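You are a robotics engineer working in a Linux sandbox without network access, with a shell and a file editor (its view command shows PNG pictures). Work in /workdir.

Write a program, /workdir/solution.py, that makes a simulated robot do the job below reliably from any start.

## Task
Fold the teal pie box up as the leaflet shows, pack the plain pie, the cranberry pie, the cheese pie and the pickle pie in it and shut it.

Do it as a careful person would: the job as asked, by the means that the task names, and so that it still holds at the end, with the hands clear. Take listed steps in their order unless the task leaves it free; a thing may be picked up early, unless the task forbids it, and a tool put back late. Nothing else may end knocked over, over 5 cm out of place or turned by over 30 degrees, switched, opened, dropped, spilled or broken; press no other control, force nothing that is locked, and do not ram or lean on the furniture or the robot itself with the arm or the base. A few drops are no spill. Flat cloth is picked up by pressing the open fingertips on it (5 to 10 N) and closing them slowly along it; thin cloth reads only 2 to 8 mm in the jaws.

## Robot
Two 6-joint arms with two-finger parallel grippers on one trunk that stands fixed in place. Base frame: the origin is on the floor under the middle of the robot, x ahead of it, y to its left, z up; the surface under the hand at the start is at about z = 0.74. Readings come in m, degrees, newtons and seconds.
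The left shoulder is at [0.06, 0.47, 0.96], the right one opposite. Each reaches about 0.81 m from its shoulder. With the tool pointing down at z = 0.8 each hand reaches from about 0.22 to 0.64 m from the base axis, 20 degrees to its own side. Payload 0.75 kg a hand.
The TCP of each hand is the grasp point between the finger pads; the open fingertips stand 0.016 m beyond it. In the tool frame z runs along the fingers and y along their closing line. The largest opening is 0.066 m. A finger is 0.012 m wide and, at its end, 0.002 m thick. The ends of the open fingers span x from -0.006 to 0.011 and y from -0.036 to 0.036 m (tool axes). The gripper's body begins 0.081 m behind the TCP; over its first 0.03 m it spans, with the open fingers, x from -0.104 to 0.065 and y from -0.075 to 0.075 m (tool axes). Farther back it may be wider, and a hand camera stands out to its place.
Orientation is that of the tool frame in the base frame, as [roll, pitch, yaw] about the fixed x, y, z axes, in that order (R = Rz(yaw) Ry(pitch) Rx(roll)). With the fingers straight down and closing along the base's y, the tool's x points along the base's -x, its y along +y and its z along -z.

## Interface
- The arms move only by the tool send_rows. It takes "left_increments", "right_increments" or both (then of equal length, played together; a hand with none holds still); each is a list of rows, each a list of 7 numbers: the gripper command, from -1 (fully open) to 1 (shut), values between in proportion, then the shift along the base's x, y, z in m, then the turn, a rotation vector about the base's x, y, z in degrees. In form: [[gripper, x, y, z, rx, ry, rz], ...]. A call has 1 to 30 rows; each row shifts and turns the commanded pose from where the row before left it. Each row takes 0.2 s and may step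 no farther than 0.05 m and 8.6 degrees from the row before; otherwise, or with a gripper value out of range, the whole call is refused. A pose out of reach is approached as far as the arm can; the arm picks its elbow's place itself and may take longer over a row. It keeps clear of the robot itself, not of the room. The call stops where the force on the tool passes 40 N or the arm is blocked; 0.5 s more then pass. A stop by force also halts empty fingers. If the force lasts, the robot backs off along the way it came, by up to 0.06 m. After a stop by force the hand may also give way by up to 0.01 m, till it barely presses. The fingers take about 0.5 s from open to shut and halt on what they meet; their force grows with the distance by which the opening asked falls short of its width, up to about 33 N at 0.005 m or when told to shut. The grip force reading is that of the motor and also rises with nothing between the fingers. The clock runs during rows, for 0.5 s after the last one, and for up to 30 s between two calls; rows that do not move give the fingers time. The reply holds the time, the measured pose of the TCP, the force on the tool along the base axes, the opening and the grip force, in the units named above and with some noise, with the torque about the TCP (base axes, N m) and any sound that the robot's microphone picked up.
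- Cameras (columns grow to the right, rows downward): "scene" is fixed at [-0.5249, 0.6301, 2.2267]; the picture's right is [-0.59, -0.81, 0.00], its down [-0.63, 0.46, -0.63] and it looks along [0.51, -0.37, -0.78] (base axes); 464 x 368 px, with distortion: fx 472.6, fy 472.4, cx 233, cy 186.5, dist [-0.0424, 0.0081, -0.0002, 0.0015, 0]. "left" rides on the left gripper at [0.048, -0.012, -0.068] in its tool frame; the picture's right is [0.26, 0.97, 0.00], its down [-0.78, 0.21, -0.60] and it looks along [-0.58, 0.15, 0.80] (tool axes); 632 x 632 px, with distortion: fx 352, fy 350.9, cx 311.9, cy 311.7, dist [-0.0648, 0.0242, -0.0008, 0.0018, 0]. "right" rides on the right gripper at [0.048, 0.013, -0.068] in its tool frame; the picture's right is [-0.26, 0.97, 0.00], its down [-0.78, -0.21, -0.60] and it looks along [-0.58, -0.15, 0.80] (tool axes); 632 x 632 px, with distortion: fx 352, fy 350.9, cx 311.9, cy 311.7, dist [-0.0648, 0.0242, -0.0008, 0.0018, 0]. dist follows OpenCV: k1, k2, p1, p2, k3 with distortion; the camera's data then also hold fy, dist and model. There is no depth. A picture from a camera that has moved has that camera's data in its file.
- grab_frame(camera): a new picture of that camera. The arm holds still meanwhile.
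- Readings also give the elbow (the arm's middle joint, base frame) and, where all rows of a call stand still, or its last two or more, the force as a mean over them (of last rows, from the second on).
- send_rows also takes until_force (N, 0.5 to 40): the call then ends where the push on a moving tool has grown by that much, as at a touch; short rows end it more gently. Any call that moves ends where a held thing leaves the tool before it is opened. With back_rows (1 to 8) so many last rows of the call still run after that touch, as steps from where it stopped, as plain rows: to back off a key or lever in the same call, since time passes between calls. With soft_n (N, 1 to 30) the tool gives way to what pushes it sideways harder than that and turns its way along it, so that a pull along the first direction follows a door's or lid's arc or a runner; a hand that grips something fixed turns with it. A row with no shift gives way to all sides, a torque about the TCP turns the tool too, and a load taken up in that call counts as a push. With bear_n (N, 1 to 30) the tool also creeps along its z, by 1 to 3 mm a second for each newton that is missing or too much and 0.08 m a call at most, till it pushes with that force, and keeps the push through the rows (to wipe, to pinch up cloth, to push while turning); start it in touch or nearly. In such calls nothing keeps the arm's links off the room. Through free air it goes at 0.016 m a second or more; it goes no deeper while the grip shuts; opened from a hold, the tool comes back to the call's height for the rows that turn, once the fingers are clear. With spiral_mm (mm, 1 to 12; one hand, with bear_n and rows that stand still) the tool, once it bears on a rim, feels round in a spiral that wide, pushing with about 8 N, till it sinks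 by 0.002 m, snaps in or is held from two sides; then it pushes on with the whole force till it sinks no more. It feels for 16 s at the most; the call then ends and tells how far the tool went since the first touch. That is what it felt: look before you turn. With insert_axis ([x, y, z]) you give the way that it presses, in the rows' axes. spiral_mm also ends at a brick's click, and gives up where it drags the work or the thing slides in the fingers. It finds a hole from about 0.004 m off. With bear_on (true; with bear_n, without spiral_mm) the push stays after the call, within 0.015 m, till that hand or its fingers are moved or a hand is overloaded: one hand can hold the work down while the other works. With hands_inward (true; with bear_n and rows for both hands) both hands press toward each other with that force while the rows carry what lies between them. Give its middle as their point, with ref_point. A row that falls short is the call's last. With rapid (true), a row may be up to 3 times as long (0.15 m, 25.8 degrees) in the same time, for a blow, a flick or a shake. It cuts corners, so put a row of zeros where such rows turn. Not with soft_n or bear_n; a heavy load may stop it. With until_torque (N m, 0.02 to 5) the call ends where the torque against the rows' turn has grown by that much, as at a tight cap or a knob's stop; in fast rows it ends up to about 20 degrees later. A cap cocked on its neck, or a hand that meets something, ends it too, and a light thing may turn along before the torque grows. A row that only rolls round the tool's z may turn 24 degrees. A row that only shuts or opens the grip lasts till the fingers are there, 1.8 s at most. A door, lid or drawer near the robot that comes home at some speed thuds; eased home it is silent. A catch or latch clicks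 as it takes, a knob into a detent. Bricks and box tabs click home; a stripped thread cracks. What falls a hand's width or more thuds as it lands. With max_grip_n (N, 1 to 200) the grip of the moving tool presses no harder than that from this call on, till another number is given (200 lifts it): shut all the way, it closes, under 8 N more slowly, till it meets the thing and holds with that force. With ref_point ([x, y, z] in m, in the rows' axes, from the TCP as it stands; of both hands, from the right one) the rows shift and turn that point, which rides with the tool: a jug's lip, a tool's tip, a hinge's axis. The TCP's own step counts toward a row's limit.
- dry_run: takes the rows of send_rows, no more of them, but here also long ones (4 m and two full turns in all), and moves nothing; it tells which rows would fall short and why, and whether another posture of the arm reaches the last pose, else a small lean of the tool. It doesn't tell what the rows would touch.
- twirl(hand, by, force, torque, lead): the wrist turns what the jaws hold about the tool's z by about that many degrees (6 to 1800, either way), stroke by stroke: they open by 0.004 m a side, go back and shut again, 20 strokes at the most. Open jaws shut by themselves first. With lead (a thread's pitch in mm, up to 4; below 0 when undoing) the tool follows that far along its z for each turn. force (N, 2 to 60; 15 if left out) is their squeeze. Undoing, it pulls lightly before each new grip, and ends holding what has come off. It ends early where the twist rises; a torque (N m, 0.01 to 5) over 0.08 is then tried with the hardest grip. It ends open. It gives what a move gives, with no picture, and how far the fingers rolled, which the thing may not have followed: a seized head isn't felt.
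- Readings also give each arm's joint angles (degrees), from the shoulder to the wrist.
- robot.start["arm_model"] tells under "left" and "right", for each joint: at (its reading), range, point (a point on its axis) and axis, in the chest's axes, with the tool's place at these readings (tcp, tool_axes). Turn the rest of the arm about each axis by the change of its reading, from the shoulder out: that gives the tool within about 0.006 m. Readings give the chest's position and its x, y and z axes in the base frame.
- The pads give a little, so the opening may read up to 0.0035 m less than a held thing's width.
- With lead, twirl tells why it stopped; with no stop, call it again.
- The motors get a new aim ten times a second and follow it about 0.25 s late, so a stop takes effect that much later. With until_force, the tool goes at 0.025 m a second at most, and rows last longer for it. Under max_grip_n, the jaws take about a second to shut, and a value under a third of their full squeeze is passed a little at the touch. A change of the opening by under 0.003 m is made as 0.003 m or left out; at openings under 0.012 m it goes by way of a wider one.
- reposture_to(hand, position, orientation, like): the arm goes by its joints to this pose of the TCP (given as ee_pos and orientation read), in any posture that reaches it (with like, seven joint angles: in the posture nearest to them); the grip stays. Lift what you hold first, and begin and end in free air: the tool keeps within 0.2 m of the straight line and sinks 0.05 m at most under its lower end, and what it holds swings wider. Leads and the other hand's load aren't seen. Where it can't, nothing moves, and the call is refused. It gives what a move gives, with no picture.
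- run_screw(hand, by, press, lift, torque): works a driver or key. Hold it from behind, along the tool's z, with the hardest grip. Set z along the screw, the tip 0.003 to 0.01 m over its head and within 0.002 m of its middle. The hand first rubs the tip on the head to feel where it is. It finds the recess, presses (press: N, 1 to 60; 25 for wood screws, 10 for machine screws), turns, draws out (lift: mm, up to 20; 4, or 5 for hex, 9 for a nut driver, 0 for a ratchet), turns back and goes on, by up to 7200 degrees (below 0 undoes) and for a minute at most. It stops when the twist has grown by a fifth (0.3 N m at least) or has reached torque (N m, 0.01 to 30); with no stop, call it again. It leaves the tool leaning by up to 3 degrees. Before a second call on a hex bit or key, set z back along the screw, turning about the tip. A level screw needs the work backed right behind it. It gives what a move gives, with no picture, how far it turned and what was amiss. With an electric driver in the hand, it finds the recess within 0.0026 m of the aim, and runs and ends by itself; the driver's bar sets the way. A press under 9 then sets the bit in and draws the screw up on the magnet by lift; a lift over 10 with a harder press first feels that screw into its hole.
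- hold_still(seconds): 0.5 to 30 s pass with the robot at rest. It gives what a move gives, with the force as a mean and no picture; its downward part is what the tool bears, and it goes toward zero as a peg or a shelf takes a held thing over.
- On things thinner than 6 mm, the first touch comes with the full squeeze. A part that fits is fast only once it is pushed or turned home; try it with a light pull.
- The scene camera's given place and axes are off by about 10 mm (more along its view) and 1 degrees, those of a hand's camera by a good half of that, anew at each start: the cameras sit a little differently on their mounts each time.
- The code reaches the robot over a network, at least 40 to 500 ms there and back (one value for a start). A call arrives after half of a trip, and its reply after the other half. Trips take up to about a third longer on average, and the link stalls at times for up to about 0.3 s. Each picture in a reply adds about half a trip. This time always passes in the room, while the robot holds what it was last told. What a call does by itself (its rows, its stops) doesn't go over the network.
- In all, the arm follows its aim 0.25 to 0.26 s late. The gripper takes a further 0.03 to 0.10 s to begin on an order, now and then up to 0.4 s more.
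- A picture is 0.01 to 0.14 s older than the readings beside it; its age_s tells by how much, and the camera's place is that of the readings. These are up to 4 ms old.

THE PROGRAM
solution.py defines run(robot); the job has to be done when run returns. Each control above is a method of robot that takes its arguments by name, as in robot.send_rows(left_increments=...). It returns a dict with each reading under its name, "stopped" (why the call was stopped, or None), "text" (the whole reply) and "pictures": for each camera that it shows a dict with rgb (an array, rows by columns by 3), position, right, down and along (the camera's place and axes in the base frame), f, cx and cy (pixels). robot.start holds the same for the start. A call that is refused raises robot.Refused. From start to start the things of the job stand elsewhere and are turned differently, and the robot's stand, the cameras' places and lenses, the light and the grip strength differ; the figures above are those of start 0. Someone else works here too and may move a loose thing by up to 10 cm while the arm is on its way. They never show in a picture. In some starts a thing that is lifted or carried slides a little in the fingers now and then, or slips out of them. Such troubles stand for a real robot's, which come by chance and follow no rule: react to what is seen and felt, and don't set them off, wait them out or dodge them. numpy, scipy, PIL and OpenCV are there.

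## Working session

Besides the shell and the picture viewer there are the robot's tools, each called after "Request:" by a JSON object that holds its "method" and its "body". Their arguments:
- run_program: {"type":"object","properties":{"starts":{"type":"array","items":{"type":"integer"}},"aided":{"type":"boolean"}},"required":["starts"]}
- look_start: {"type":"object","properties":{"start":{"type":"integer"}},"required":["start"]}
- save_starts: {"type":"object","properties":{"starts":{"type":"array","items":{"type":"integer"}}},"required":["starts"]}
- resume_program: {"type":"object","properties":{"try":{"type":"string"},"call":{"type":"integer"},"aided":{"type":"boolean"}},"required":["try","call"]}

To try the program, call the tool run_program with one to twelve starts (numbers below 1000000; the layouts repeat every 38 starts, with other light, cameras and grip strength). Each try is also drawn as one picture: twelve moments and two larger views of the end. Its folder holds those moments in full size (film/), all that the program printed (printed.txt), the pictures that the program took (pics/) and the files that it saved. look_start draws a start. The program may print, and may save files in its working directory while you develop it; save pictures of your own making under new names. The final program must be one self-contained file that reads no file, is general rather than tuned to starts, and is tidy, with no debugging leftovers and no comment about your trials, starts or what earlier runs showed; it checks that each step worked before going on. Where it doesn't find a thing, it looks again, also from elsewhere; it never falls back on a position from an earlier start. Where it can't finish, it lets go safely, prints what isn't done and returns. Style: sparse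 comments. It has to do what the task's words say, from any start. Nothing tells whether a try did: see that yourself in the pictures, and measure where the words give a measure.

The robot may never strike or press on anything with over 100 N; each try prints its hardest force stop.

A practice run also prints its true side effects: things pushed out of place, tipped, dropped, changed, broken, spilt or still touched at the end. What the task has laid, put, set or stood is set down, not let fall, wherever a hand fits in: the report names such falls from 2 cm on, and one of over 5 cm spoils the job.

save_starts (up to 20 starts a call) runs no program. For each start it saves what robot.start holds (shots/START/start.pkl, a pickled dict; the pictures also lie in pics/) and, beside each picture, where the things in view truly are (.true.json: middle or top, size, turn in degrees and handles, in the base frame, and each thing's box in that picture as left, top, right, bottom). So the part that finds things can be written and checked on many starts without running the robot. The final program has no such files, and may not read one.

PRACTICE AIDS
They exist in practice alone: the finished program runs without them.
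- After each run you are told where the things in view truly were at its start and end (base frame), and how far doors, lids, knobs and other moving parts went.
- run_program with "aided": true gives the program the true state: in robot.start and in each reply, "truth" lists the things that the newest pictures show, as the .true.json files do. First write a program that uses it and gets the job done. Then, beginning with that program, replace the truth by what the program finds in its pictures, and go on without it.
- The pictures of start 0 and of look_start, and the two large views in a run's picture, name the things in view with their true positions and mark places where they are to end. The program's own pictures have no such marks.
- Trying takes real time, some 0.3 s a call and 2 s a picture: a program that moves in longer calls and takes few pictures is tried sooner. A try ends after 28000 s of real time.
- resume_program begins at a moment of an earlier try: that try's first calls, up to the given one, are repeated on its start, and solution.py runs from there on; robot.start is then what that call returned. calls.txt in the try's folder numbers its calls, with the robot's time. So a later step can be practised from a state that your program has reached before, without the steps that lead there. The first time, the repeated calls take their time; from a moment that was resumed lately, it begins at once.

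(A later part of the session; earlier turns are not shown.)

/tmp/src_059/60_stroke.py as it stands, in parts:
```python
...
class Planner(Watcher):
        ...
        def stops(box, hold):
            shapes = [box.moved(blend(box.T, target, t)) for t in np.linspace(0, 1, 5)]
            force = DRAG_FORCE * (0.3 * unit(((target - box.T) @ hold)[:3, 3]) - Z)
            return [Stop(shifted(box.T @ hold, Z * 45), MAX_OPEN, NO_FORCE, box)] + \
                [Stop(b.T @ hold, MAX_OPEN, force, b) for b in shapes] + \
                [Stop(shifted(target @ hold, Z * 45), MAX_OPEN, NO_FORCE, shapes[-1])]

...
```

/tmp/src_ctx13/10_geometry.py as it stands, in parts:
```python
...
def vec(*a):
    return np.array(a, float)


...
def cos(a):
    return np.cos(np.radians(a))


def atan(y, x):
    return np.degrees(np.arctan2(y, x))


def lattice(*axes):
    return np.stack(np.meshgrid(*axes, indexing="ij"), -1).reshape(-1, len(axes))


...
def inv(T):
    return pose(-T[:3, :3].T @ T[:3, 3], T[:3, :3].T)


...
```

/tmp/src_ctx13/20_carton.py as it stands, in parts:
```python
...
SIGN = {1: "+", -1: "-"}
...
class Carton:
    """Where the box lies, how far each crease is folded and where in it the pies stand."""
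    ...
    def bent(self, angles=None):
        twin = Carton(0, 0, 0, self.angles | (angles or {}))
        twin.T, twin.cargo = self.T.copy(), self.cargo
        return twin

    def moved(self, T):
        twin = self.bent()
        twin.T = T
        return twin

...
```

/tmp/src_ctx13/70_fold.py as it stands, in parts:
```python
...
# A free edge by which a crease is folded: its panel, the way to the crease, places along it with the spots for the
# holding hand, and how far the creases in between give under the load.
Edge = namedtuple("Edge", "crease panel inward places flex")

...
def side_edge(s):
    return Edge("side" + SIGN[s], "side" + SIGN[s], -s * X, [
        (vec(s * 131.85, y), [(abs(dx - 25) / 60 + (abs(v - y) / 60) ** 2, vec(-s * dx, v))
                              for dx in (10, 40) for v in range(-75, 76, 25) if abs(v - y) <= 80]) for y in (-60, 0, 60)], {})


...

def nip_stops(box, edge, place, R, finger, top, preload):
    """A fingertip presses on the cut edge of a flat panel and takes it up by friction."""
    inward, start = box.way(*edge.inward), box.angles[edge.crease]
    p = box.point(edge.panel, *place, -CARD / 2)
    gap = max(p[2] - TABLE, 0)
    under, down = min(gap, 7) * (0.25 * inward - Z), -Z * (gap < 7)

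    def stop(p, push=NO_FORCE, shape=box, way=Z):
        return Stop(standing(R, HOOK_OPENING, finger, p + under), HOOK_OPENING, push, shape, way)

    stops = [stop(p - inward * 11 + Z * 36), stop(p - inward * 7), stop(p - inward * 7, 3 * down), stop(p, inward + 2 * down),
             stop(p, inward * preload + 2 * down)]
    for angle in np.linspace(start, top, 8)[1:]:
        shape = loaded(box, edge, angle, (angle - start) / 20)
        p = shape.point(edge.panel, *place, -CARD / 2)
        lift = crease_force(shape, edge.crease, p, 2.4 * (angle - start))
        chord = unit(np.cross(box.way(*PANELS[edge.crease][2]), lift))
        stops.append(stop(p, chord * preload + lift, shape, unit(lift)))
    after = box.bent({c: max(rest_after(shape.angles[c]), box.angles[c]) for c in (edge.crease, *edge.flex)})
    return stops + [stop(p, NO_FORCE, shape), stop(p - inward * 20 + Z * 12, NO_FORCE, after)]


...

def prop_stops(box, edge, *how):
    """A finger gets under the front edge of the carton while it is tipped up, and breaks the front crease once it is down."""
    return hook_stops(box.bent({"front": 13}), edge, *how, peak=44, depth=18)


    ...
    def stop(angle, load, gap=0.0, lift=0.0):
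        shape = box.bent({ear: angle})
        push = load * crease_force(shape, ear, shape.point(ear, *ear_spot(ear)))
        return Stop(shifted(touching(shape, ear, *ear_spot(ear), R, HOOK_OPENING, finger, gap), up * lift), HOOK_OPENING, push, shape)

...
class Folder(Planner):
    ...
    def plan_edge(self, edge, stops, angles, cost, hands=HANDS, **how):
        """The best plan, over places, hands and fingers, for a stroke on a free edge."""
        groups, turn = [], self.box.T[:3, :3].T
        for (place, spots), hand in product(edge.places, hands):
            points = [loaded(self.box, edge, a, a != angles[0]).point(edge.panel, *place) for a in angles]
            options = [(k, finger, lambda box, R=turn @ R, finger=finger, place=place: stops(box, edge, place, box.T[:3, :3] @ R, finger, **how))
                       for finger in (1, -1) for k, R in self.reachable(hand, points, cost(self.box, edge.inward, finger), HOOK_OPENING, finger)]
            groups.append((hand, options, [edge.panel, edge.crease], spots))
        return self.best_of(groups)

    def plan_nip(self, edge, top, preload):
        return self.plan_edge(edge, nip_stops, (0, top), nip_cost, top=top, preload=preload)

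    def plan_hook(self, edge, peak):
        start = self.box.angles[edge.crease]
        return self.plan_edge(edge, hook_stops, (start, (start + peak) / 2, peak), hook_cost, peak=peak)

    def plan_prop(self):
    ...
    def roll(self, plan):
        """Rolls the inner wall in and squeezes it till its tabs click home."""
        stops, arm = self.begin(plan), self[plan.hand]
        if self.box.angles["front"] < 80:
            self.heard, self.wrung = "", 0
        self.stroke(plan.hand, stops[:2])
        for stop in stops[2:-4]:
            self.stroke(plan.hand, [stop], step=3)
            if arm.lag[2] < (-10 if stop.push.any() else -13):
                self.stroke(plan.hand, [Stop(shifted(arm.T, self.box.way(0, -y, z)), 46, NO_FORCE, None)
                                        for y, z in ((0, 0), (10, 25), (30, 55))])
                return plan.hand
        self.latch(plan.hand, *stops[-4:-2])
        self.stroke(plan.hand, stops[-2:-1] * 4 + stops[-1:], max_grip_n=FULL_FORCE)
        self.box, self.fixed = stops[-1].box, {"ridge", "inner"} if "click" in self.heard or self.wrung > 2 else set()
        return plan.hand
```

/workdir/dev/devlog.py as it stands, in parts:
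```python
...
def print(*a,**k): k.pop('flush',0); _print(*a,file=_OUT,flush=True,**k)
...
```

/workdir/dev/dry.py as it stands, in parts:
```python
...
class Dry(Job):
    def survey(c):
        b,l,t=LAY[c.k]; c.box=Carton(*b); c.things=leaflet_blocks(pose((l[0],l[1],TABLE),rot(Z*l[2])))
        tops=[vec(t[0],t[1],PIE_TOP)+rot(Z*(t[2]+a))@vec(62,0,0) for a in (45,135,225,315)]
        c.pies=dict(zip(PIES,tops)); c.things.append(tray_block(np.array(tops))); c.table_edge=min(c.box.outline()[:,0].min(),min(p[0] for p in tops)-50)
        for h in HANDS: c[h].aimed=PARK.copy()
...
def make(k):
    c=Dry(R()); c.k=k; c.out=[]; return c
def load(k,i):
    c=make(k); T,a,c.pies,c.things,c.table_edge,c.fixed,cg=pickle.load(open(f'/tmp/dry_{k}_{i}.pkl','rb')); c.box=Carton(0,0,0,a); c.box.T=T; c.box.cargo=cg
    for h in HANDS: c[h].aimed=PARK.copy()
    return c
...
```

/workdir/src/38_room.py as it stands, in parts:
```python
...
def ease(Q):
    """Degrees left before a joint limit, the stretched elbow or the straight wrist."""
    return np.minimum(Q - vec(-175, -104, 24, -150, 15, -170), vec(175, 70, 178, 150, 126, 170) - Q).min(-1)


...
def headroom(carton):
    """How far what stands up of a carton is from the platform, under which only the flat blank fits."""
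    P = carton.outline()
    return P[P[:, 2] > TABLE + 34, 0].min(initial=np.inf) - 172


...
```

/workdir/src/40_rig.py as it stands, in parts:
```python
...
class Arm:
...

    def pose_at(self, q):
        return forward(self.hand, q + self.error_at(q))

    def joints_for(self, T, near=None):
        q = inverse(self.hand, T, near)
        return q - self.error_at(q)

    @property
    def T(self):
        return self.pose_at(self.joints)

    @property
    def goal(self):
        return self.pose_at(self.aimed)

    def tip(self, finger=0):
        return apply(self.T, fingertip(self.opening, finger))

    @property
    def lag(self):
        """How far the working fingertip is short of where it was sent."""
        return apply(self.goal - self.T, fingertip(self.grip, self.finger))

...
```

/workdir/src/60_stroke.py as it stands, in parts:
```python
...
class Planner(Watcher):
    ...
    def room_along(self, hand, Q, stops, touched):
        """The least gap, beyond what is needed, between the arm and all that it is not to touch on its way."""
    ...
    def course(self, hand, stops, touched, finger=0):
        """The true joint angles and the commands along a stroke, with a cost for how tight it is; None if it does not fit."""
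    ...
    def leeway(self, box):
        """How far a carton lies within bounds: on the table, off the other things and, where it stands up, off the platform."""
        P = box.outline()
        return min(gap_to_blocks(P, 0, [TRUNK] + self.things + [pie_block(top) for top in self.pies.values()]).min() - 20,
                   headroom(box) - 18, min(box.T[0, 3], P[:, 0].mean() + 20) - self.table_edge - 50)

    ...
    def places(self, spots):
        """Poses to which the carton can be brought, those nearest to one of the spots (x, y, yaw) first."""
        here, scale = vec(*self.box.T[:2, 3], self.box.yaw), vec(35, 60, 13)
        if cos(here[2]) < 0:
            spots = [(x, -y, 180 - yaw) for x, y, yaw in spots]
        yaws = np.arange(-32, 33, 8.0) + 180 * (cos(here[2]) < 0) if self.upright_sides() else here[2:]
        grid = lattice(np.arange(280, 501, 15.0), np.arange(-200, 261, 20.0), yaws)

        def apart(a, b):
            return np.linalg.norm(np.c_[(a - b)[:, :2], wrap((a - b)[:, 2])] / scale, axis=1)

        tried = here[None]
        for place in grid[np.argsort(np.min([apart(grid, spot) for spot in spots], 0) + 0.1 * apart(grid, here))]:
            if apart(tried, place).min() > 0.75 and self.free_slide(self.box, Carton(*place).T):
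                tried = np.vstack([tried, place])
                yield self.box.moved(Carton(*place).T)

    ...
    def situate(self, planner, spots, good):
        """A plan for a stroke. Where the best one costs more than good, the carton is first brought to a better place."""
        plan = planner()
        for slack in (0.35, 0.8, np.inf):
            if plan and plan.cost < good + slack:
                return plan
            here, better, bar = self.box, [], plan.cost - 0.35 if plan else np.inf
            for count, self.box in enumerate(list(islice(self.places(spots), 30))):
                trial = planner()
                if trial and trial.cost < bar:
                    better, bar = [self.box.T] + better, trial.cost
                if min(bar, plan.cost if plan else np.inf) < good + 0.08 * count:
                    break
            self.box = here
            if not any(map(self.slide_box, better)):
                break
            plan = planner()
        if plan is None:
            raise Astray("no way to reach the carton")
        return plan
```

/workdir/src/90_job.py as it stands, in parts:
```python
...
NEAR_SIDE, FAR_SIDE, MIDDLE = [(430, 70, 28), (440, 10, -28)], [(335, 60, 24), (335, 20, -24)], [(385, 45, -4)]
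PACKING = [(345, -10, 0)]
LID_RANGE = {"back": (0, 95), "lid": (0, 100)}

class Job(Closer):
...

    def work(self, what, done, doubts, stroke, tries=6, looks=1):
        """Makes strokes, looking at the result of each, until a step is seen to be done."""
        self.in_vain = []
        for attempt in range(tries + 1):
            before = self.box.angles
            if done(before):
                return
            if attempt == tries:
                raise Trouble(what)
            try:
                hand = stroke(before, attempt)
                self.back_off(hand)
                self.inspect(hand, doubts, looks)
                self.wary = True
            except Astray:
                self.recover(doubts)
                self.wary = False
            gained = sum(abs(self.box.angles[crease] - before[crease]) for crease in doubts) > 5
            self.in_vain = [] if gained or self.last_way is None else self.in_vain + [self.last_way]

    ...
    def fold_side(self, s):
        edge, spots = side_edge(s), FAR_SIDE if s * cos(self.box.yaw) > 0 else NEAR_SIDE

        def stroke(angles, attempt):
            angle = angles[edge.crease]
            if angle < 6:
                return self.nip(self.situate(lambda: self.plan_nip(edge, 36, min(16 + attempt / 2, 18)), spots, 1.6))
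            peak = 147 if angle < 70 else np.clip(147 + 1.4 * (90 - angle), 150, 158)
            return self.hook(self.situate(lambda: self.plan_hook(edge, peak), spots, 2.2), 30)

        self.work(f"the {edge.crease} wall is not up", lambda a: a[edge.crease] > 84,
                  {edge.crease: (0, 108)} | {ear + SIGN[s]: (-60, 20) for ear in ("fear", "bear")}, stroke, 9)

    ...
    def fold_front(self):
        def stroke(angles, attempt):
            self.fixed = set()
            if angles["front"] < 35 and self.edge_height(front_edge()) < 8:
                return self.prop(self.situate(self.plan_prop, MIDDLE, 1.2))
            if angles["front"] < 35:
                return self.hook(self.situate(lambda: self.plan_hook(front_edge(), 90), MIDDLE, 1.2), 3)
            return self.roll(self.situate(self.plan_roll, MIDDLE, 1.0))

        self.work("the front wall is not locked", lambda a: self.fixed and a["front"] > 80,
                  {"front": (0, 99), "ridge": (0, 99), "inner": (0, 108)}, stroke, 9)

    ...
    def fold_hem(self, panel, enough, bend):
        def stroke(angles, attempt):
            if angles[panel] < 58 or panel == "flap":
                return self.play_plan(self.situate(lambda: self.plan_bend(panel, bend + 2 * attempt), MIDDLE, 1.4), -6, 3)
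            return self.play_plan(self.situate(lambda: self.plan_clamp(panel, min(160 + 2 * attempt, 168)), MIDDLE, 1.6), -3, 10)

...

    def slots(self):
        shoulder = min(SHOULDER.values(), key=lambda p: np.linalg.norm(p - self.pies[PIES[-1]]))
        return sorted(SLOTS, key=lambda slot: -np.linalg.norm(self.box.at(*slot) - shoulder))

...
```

```bash
cd /workdir; cat /tmp/vis76.txt /tmp/dryA.txt; ps aux | grep -c "dry.py"; diff -rq src /tmp/src_ctx13
```

```text
076_10:55 1 share 0.61 off 2 
076_10:120 3 share 0.56 off 1 side-=-0>29/29 fear-=0>-2/0 bear-=-0>-1/0
076_10:544 3 share 0.56 off 4 back=90>90/90 lid=90>90/92 flap=90>60/88
076_13:594 3 share 0.64 off 8 back=89>90/90 lid=90>91/93 flap=90>66/88
076_2:457 1 share 0.89 off 2 back=46>43/44 lid=17>19/30 flap=0>-10/-9
076_2:644 3 share 0.72 off 5 back=90>90/90 lid=90>92/92 flap=90>58/88
076_25:470 1 share 0.83 off 6 back=46>44/44 lid=15>17/30 flap=0>-0/0
076_25:593 1 share 0.69 off 8 
076_25:711 3 share 0.56 off 7 back=89>91/90 lid=90>89/92 flap=90>73/88
076_26:52 3 share 0.65 off 6 
076_26:274 3 share 0.85 off 7 front=45>47/50 ridge=1>6/1 inner=2>11/3
076_26:663 3 share 0.71 off 6 back=90>91/90 lid=90>90/92 flap=90>73/88
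076_28:742 2 share 0.66 off 2 back=91>88/87 lid=90>93/95 flap=90>69/85
076_4:169 1 share 0.82 off 2 side-=-0>40/34 fear-=0>0/0 bear-=0>3/0
076_4:606 3 share 0.77 off 7 back=90>84/90 lid=90>100/92 flap=90>61/88
076_6:758 3 share 0.79 off 6 back=91>88/90 lid=90>92/92 flap=90>63/88
076_7:237 3 share 0.70 off 7 side-=30>33/30 fear-=0>1/0 bear-=-2>18/-2
076_7:260 3 share 0.70 off 9 side-=33>33/33 fear-=1>0/0 bear-=18>11/-2
076_7:282 3 share 0.71 off 8 side-=34>36/33 fear-=0>1/0 bear-=8>18/-1
076_7:307 3 share 0.69 off 9 side-=35>37/37 fear-=1>1/1 bear-=18>2/1
076_7:730 3 share 0.71 off 11 back=90>90/90 lid=90>90/92 flap=90>70/88
285 21 3.2s
24 [323 184  -7] n1.7l h2.0l [l>310,180,32] n2.2r FAIL 1 no plan 39s
7 [350  91 -20] [l>295,100,-20] n2.0l h1.9r [l>310,180,32] n2.2r FAIL 1 no plan 75s
32 [290  67   1] n1.7l h1.9l [l>325,80,32] n2.1r [l>340,120,24] h3.9r 78s
22 [368 179 159] [l>340,160,159] n2.1l [l>295,140,159] h1.9r [l>340,120,148] n2.5l h3.6l 88s
33 [369 134 -17] [l>310,100,-17] n2.1l h2.0r [l>385,80,24] n1.7r h2.5r 79s
27 [365  60 -12] [l>295,60,-12] n1.9l h2.2r [l>370,80,24] n1.9r [l>370,120,32] h2.3r 118s
13 [326 171 -14] n2.0l h2.2l [l>415,140,24] n1.6r h1.9r 36s
28 [325 228  -5] n1.8l h1.9l [l>460,140,24] n1.5r [l>430,140,32] h2.1r 53s
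23 [359 158  16] n1.9l h1.6l [l>415,140,24] n1.6r h1.9r 31s
35 [374 159  24] [l>325,100,24] n1.7l h1.3l [l>415,60,32] n1.5r h1.8r 49s
26 [387 136 164] [l>280,140,164] n2.0l h2.1r [l>385,100,-156] n1.8r h2.4r 70s
30 [371   1 -29] n2.5r h1.2r n2.1l h2.8l 63s
20 [405  61  -8] [l>325,80,-8] n1.8l h1.8l [l>415,60,32] n1.6r h1.8r 57s
9 [398 137  20] [l>325,120,20] n1.7l h1.3l [l>400,120,32] n1.7r h1.8r 48s
1
Files src/30_vision.py and /tmp/src_ctx13/30_vision.py differ
Files src/35_find.py and /tmp/src_ctx13/35_find.py differ
Files src/38_room.py and /tmp/src_ctx13/38_room.py differ
Files src/40_rig.py and /tmp/src_ctx13/40_rig.py differ
Files src/50_survey.py and /tmp/src_ctx13/50_survey.py differ
Files src/55_watch.py and /tmp/src_ctx13/55_watch.py differ
Files src/60_stroke.py and /tmp/src_ctx13/60_stroke.py differ
Files src/90_job.py and /tmp/src_ctx13/90_job.py differ
```

```bash
cd /workdir && cat > /tmp/map1.py <<'E'
import sys; k=int(sys.argv[1]); sys.argv=sys.argv[:1]; __name__='x'
exec(open('/workdir/dev/dry.py').read())
c=make(k); c.survey(); s=-1 if cos(c.box.yaw)>0 else 1; n=SIGN[-s]
c.box=c.box.bent({'side'+n:90,'fear'+n:-25,'bear'+n:-25}); here=c.box; e=side_edge(s)
print(k,'edge',round(c.table_edge))
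for yaw in (-48,-32,-16,0,16,32,48,64,80,96):
    out=[]
    for y in range(-120,341,60):
        xs=[x for x in range(270,501,10) if c.leeway(here.moved(Carton(x,y,yaw+180*(s>0)).T))>=0]
        if not xs: continue
        x=min(max(xs),430); c.box=here.moved(Carton(x,y,yaw+180*(s>0)).T).bent({e.crease:11})
        p=c.plan_hook(e,147); 
        if p:
            c.box=c.box.bent({e.crease:0}); q=c.plan_nip(e,36,16)
            out.append(f'({x},{y}) h{p.cost:.1f}{p.hand[0]}'+(f' n{q.cost:.1f}' if q else ''))
        else: out.append(f'({x},{y})-')
    print(yaw,*out,flush=True)
E
export OMP_NUM_THREADS=1 OPENBLAS_NUM_THREADS=1
python3 /tmp/map1.py 24 > /tmp/m24.txt & python3 /tmp/map1.py 7 > /tmp/m7.txt; wait; cat /tmp/m24.txt /tmp/m7.txt
```

```text
24 edge 179
-48
-32 (280,180)- (290,240)- (320,300)-
-16 (350,180)- (360,240)- (390,300)-
0 (360,180)- (370,240)- (380,300)-
16 (330,180)- (350,240)- (360,300)-
32 (310,180)- (320,240)- (330,300)-
48 (290,180)- (310,240)- (320,300)-
64 (290,180)- (310,240)- (320,300)-
80 (310,180)- (320,240)- (330,300)-
96
7 edge 186
-48 (280,300)-
-32 (270,120)- (280,180)- (320,240)- (360,300)-
-16 (330,60)- (340,120)- (360,180)- (380,240)- (420,300)-
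0 (350,60)- (350,120)- (360,180)- (370,240)- (380,300)-
16 (310,60)- (320,120)- (330,180)- (350,240)- (360,300)-
32 (280,60)- (290,120)- (310,180)- (320,240)- (330,300)-
48 (270,60)- (280,120)- (290,180)- (310,240)- (320,300)-
64 (280,120)- (300,180)- (310,240)- (320,300)-
80 (300,180)- (320,240)- (330,300)-
96
```

```bash
cd /workdir && python3 - <<'E'
def sub(p,a,b,n=1):
    s=open(p).read(); assert s.count(a)>=1,(p,a); open(p,'w').write(s.replace(a,b) if n==0 else s.replace(a,b,n))
sub('src/60_stroke.py','for top in self.pies.values()]).min() - 20,','for top in self.pies.values()]).min() - 12,')
E
sed -i 's/for yaw in (-48,.*/for yaw in (-24,-16,-8,0,8,16,20,24,28,32):/; s/range(-120,341,60)/range(100,341,40)/; s/range(270,501,10)/range(270,501,5)/' /tmp/map1.py
export OMP_NUM_THREADS=1 OPENBLAS_NUM_THREADS=1
python3 /tmp/map1.py 24 > /tmp/m24.txt & python3 /tmp/map1.py 7 > /tmp/m7.txt; wait; cat /tmp/m24.txt /tmp/m7.txt
```

```text
24 edge 179
-24 (320,180)- (330,220)- (350,260)- (365,300)- (400,340)-
-16 (360,180)- (370,220) h5.8l n4.5 (380,260)- (400,300)- (420,340)-
-8 (390,180) h5.2l n2.8 (400,220)- (405,260)- (415,300)- (420,340)-
0 (375,180)- (380,220)- (390,260)- (395,300)- (400,340)-
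8 (360,180)- (365,220)- (370,260)- (380,300)- (385,340)-
16 (345,180)- (355,220) h5.2r n3.7 (360,260)- (365,300)- (375,340)-
20 (340,180) h4.5r n3.3 (350,220) h4.3r n3.1 (355,260)- (360,300)- (370,340)-
24 (335,180) h4.5r n2.8 (340,220) h4.3r n2.7 (350,260) h5.7r n3.3 (355,300)- (365,340)-
28 (325,180)- (335,220) h4.5r n2.3 (340,260) h5.3r n2.8 (350,300)- (355,340)-
32 (320,180)- (330,220)- (335,260) h5.5r n2.5 (340,300)- (350,340)-
7 edge 186
-24 (315,100)- (320,140)- (335,180)- (355,220)- (370,260)- (400,300)- (430,340)-
-16 (350,100) h4.7l n3.1 (360,140) h5.5l n3.0 (370,180) h5.0l n3.5 (385,220) h4.9l n3.4 (410,260)- (430,300)- (430,340)-
-8 (370,100)- (380,140)- (385,180) h5.5l n3.3 (395,220)- (405,260)- (415,300)- (420,340)-
0 (350,100)- (360,140)- (370,180)- (380,220)- (385,260)- (395,300)- (405,340)-
8 (335,100)- (345,140)- (355,180)- (365,220)- (370,260)- (380,300)- (390,340)-
16 (325,100)- (335,140)- (345,180)- (350,220) h5.1r n4.0 (360,260)- (370,300)- (380,340)-
20 (320,100)- (330,140)- (340,180) h4.5r n3.2 (345,220) h4.2r n3.4 (355,260)- (365,300)- (375,340)-
24 (315,100)- (320,140)- (330,180) h5.0r n2.8 (340,220) h4.3r n2.7 (350,260) h5.7r n3.3 (355,300)- (365,340)-
28 (305,100)- (315,140)- (325,180)- (330,220)- (340,260) h5.3r n2.8 (350,300)- (360,340)-
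32 (300,100)- (310,140)- (320,180)- (325,220)- (335,260) h5.5r n2.5 (345,300)- (355,340)-
```

```bash
cd /workdir && cat > /tmp/map2.py <<'E'
import sys; sys.argv=sys.argv[:1]; __name__='x'
exec(open('/workdir/dev/dry.py').read())
c=make(24); c.survey(); s=-1; n='+'
c.box=c.box.bent({'side'+n:90,'fear'+n:-25,'bear'+n:-25}); here=c.box; e=side_edge(s)
for op in (44.,62.):
  HOOK_OPENING=op
  for pl in ((340,220,24),(335,180,24),(345,180,16),(390,180,-8),(375,180,0),(360,180,8)):
   for ang in (11,30):
    c.box=here.moved(Carton(*pl).T).bent({e.crease:ang}); p=c.plan_hook(e,147)
    if not p: print(op,pl,ang,'-'); continue
    st=p.stops(c.box); co=c.course(p.hand,st,['side-'],p.finger); T=inv(c.box.T)@st[1].T
    pad=-p.finger*T[:3,1]
    print(op,pl,ang,f'{p.cost:.1f}{p.hand[0]} course {co.cost:.1f} room {c.room_along(p.hand,co.joints,st,["side-"]):.0f} ease {ease(co.joints).min():.0f} head {min(headroom(x.box) for x in st):.0f} lean {np.degrees(np.arcsin(pad[2])):.0f} askew {atan(pad[1],pad[0]):.0f} roll {np.degrees(np.arcsin(T[2,0])):.0f} at {T[:2,3].round()} hold {p.hold[:2,3].round()}')
E
python3 /tmp/map2.py
```

```text
44.0 (340, 220, 24) 11 4.3r course 0.9 room 4 ease 9 head 14 lean 15 askew 6 roll -31 at [-121.  -64.] hold [42. -0.]
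44.0 (340, 220, 24) 30 3.7r course 1.3 room 0 ease 12 head 17 lean 19 askew -6 roll -50 at [-113.  -73.] hold [ 42. -50.]
44.0 (335, 180, 24) 11 4.5r course 1.3 room 2 ease 14 head 9 lean 14 askew 6 roll -39 at [-120.  -66.] hold [42.  0.]
44.0 (335, 180, 24) 30 4.0r course 1.2 room 2 ease 11 head 12 lean 15 askew 6 roll -31 at [-114.  -64.] hold [42. -0.]
44.0 (345, 180, 16) 11 -
44.0 (345, 180, 16) 30 4.2r course 1.2 room 0 ease 11 head 33 lean 8 askew 2 roll 34 at [-112.  -71.] hold [ 13. -23.]
44.0 (390, 180, -8) 11 5.2l course 1.3 room 0 ease 9 head 88 lean 16 askew -10 roll 30 at [-120.    8.] hold [ 35. -81.]
44.0 (390, 180, -8) 30 4.7l course 0.7 room 5 ease 9 head 91 lean 16 askew -10 roll 30 at [-114.    8.] hold [ 35. -81.]
44.0 (375, 180, 0) 11 -
44.0 (375, 180, 0) 30 6.6l course 1.4 room 0 ease 11 head 91 lean 8 askew -18 roll -34 at [-119.    0.] hold [ 38. -78.]
44.0 (360, 180, 8) 11 -
44.0 (360, 180, 8) 30 -
62.0 (340, 220, 24) 11 3.8r course 1.3 room 0 ease 12 head 14 lean 19 askew -6 roll -50 at [-113.  -74.] hold [ 37. -50.]
62.0 (340, 220, 24) 30 3.4r course 0.9 room 3 ease 8 head 17 lean 23 askew 6 roll -25 at [-107.  -62.] hold [42. -0.]
62.0 (335, 180, 24) 11 4.1r course 1.2 room 5 ease 11 head 9 lean 15 askew 6 roll -31 at [-112.  -63.] hold [42.  0.]
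62.0 (335, 180, 24) 30 3.4r course 1.1 room 3 ease 11 head 12 lean 18 askew 6 roll 21 at [-105.  -66.] hold [42. -0.]
62.0 (345, 180, 16) 11 4.8r course 1.2 room 0 ease 12 head 30 lean 11 askew 14 roll 25 at [-111.  -63.] hold [13.  2.]
62.0 (345, 180, 16) 30 4.2r course 1.2 room 0 ease 12 head 33 lean 8 askew 2 roll 34 at [-103.  -71.] hold [ 12. -23.]
62.0 (390, 180, -8) 11 4.5l course 0.6 room 8 ease 9 head 88 lean 16 askew -10 roll 30 at [-112.    6.] hold [ 35. -81.]
62.0 (390, 180, -8) 30 4.2l course 0.6 room 4 ease 16 head 91 lean 22 askew -10 roll 34 at [-107.    8.] hold [ 35. -81.]
62.0 (375, 180, 0) 11 -
62.0 (375, 180, 0) 30 4.1r course 1.0 room 1 ease 13 head 91 lean 7 askew 6 roll 27 at [-104.  -67.] hold [ 10. -19.]
62.0 (360, 180, 8) 11 -
62.0 (360, 180, 8) 30 -
```

```bash
cd /workdir && python3 - <<'E'
def sub(p,a,b,n=1):
    s=open(p).read(); assert s.count(a)>=1,(p,a); open(p,'w').write(s.replace(a,b) if n==0 else s.replace(a,b,n))
p='src/70_fold.py'
s=open(p).read()
a=s.index('def nip_stops'); b=s.index('def prop_stops')
s=s[:a]+s[a:b].replace('HOOK_OPENING','edge.opening')+s[b:]
s=s.replace('cost(self.box, edge.inward, finger), HOOK_OPENING, finger)]','cost(self.box, edge.inward, finger), edge.opening, finger)]')
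s=s.replace('''# holding hand, and how far the creases in between give under the load.
Edge = namedtuple("Edge", "crease panel inward places flex")''','''# holding hand, how far the creases in between give under the load, and the opening of the working hand.
Edge = namedtuple("Edge", "crease panel inward places flex opening", defaults=[HOOK_OPENING])''')
s=s.replace('''        return self.plan_edge(edge, hook_stops, (start, (start + peak) / 2, peak), hook_cost, peak=peak)
''','''        plans = (self.plan_edge(edge._replace(opening=opening), hook_stops, (start, (start + peak) / 2, peak), hook_cost, peak=peak)
                 for opening in (HOOK_OPENING, 62.0))
        return next(filter(None, plans), None)
''')
open(p,'w').write(s)
p='src/60_stroke.py'
sub(p,'vec(35, 60, 13)','vec(35, 55, 10)')
sub(p,'grid = lattice(np.arange(280, 501, 15.0)','grid = lattice(np.arange(280, 501, 5.0)')
sub(p,'islice(self.places(spots), 30)','islice(self.places(spots), 40)')
E
export OMP_NUM_THREADS=1 OPENBLAS_NUM_THREADS=1
TO=1 python3 dev/dry.py 24 32 8 11 > /tmp/dryA.txt 2>&1 & TO=1 python3 dev/dry.py 7 22 5 > /tmp/dryB.txt 2>&1; wait; cat /tmp/dryA.txt /tmp/dryB.txt
```

```text
24 [323 184  -7] n1.7l h2.0l [l>320,180,32] n2.0r [l>380,180,-8] h4.6l 197s
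32 [290  67   1] n1.7l h1.9l [l>345,60,32] n2.0r h3.1r 87s
8 [274  69  31] n2.2l h1.2l [l>360,80,24] n1.9r [l>355,40,32] h2.4r 124s
11 [320 141  11] n1.9l h1.5l [l>400,120,24] n1.6r h1.9r 38s
7 [350  91 -20] [l>285,100,-20] n2.1l h1.8r [l>375,60,-8] n2.7l h4.3l 122s
22 [368 179 159] [l>315,140,159] n1.9l h2.0r [l>350,120,148] n2.3l h2.7l 97s
5 [388 124 -15] [l>310,120,-15] n2.0l h2.1l [l>405,80,32] n1.5r h2.0r 105s
```

```bash
cd /workdir && python3 - <<'E'
def sub(p,a,b,n=1):
    s=open(p).read(); assert s.count(a)>=1,(p,a); open(p,'w').write(s.replace(a,b) if n==0 else s.replace(a,b,n))
sub('src/70_fold.py','if arm.lag[2] < (-10 if stop.push.any() else -13):','if arm.lag[2] < (-10 if stop.push.any() else -13) or np.linalg.norm(arm.force) > 29:')
p='src/90_job.py'
sub(p,'''for ear in ("fear", "bear")}, stroke, 9)''','''for ear in ("fear", "bear")}, stroke, 16)''')
sub(p,'''"inner": (0, 108)}, stroke, 9)''','''"inner": (0, 108)}, stroke, 14)''')
sub(p,'stroke, tries=6, looks=1','stroke, tries=8, looks=1')
sub(p,'bend + 2 * attempt','bend + 2 * min(attempt, 5)')
E
ls runs/076_start10/film | head -20; python3 - <<'E'
import cv2,glob,numpy as np
ims=[]
for s in (10,13,2,25,26,28,4,6):
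    f=sorted(glob.glob(f'/workdir/runs/076_start{s}/pics/*_scene.png'),key=lambda p:int(p.split('/')[-1].split('_')[0]))[-1]; ims.append(cv2.imread(f))
ims=[cv2.resize(i,(464,368)) for i in ims]
cv2.imwrite('/workdir/view/m.png',np.vstack([np.hstack(ims[:4]),np.hstack(ims[4:])]))
E
```

```text
00_0s.png
01_47s.png
02_114s.png
03_192s.png
04_327s.png
05_497s.png
06_716s.png
07_848s.png
08_1004s.png
09_1174s.png
10_1423s.png
11_1586s.png
```

View /workdir/view/m.png

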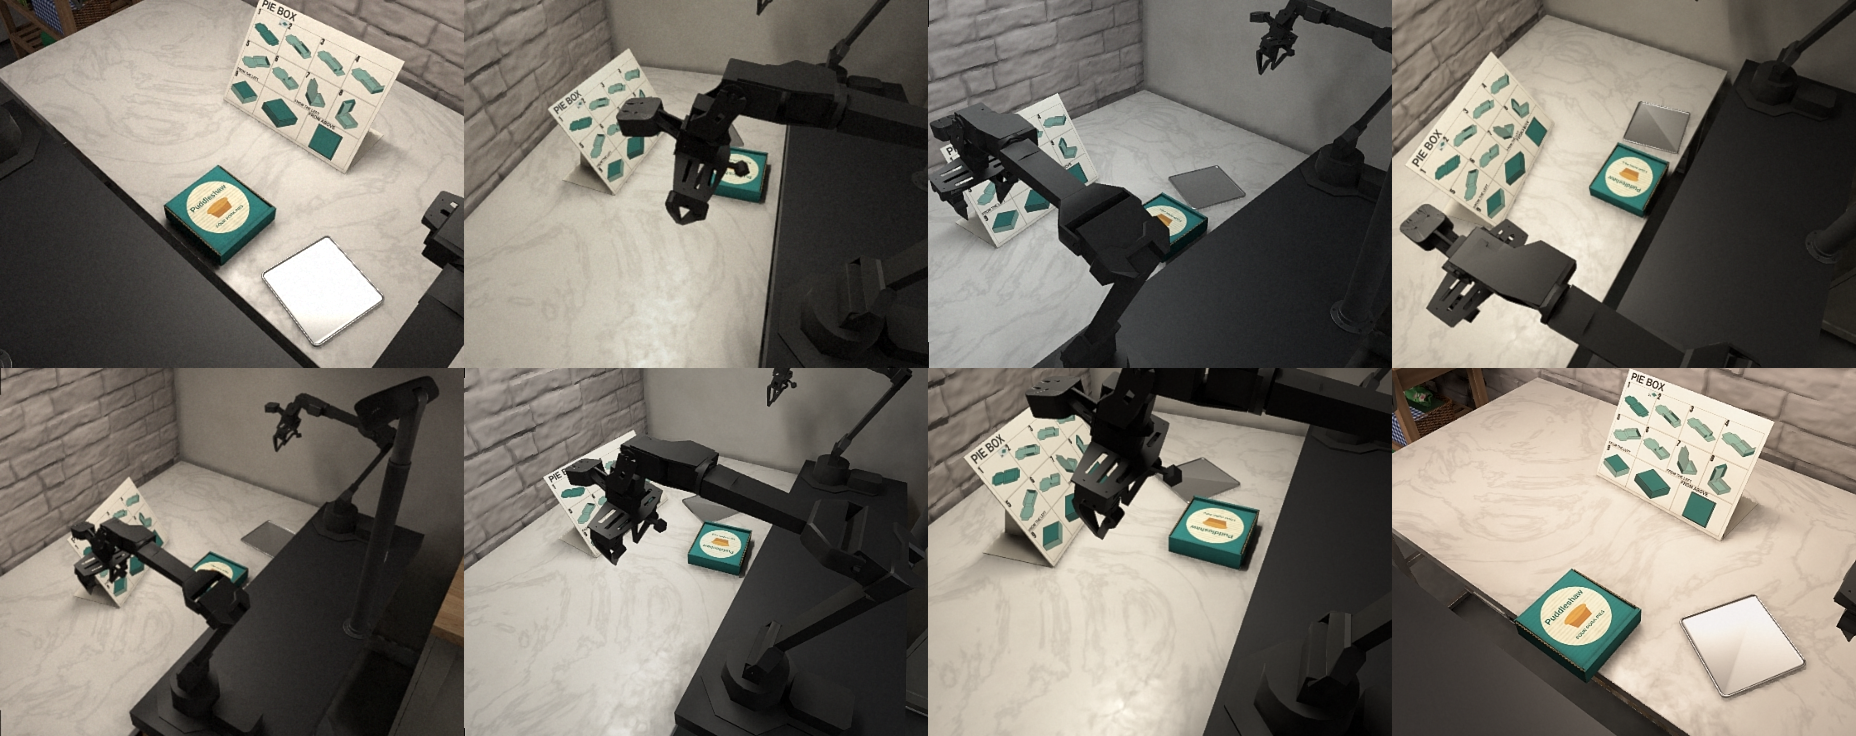

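```bash
cd /workdir && python3 - <<'E'
def sub(p,a,b,n=1):
    s=open(p).read(); assert s.count(a)>=1,(p,a); open(p,'w').write(s.replace(a,b) if n==0 else s.replace(a,b,n))
p='src/90_job.py'
sub(p,'PACKING = [(345, -10, 0)]\n','')
sub(p,'PACKING','self.packing_spots',0)
sub(p,'''    def slots(self):''','''    @property
    def packing_spots(self):
        return [(max(345, self.table_edge + 100), -10, 0)]

    def slots(self):''')
sub('dev/dry.py','PACKING','c.packing_spots')
E
grep -n "packing_spots" src/*.py; python3 dev/build.py full && echo built
```

```text
src/90_job.py:96:    def packing_spots(self):
src/90_job.py:124:                plan = self.situate(lambda: self.plan_carry(kind, slot), self.packing_spots, np.inf)
src/90_job.py:142:            self.situate(self.plan_packing, self.packing_spots, 3.6)
src/90_job.py:150:                  lambda *_: self.shut(self.situate(self.plan_shut, self.packing_spots, 1.5)), 3, 2)
built
```

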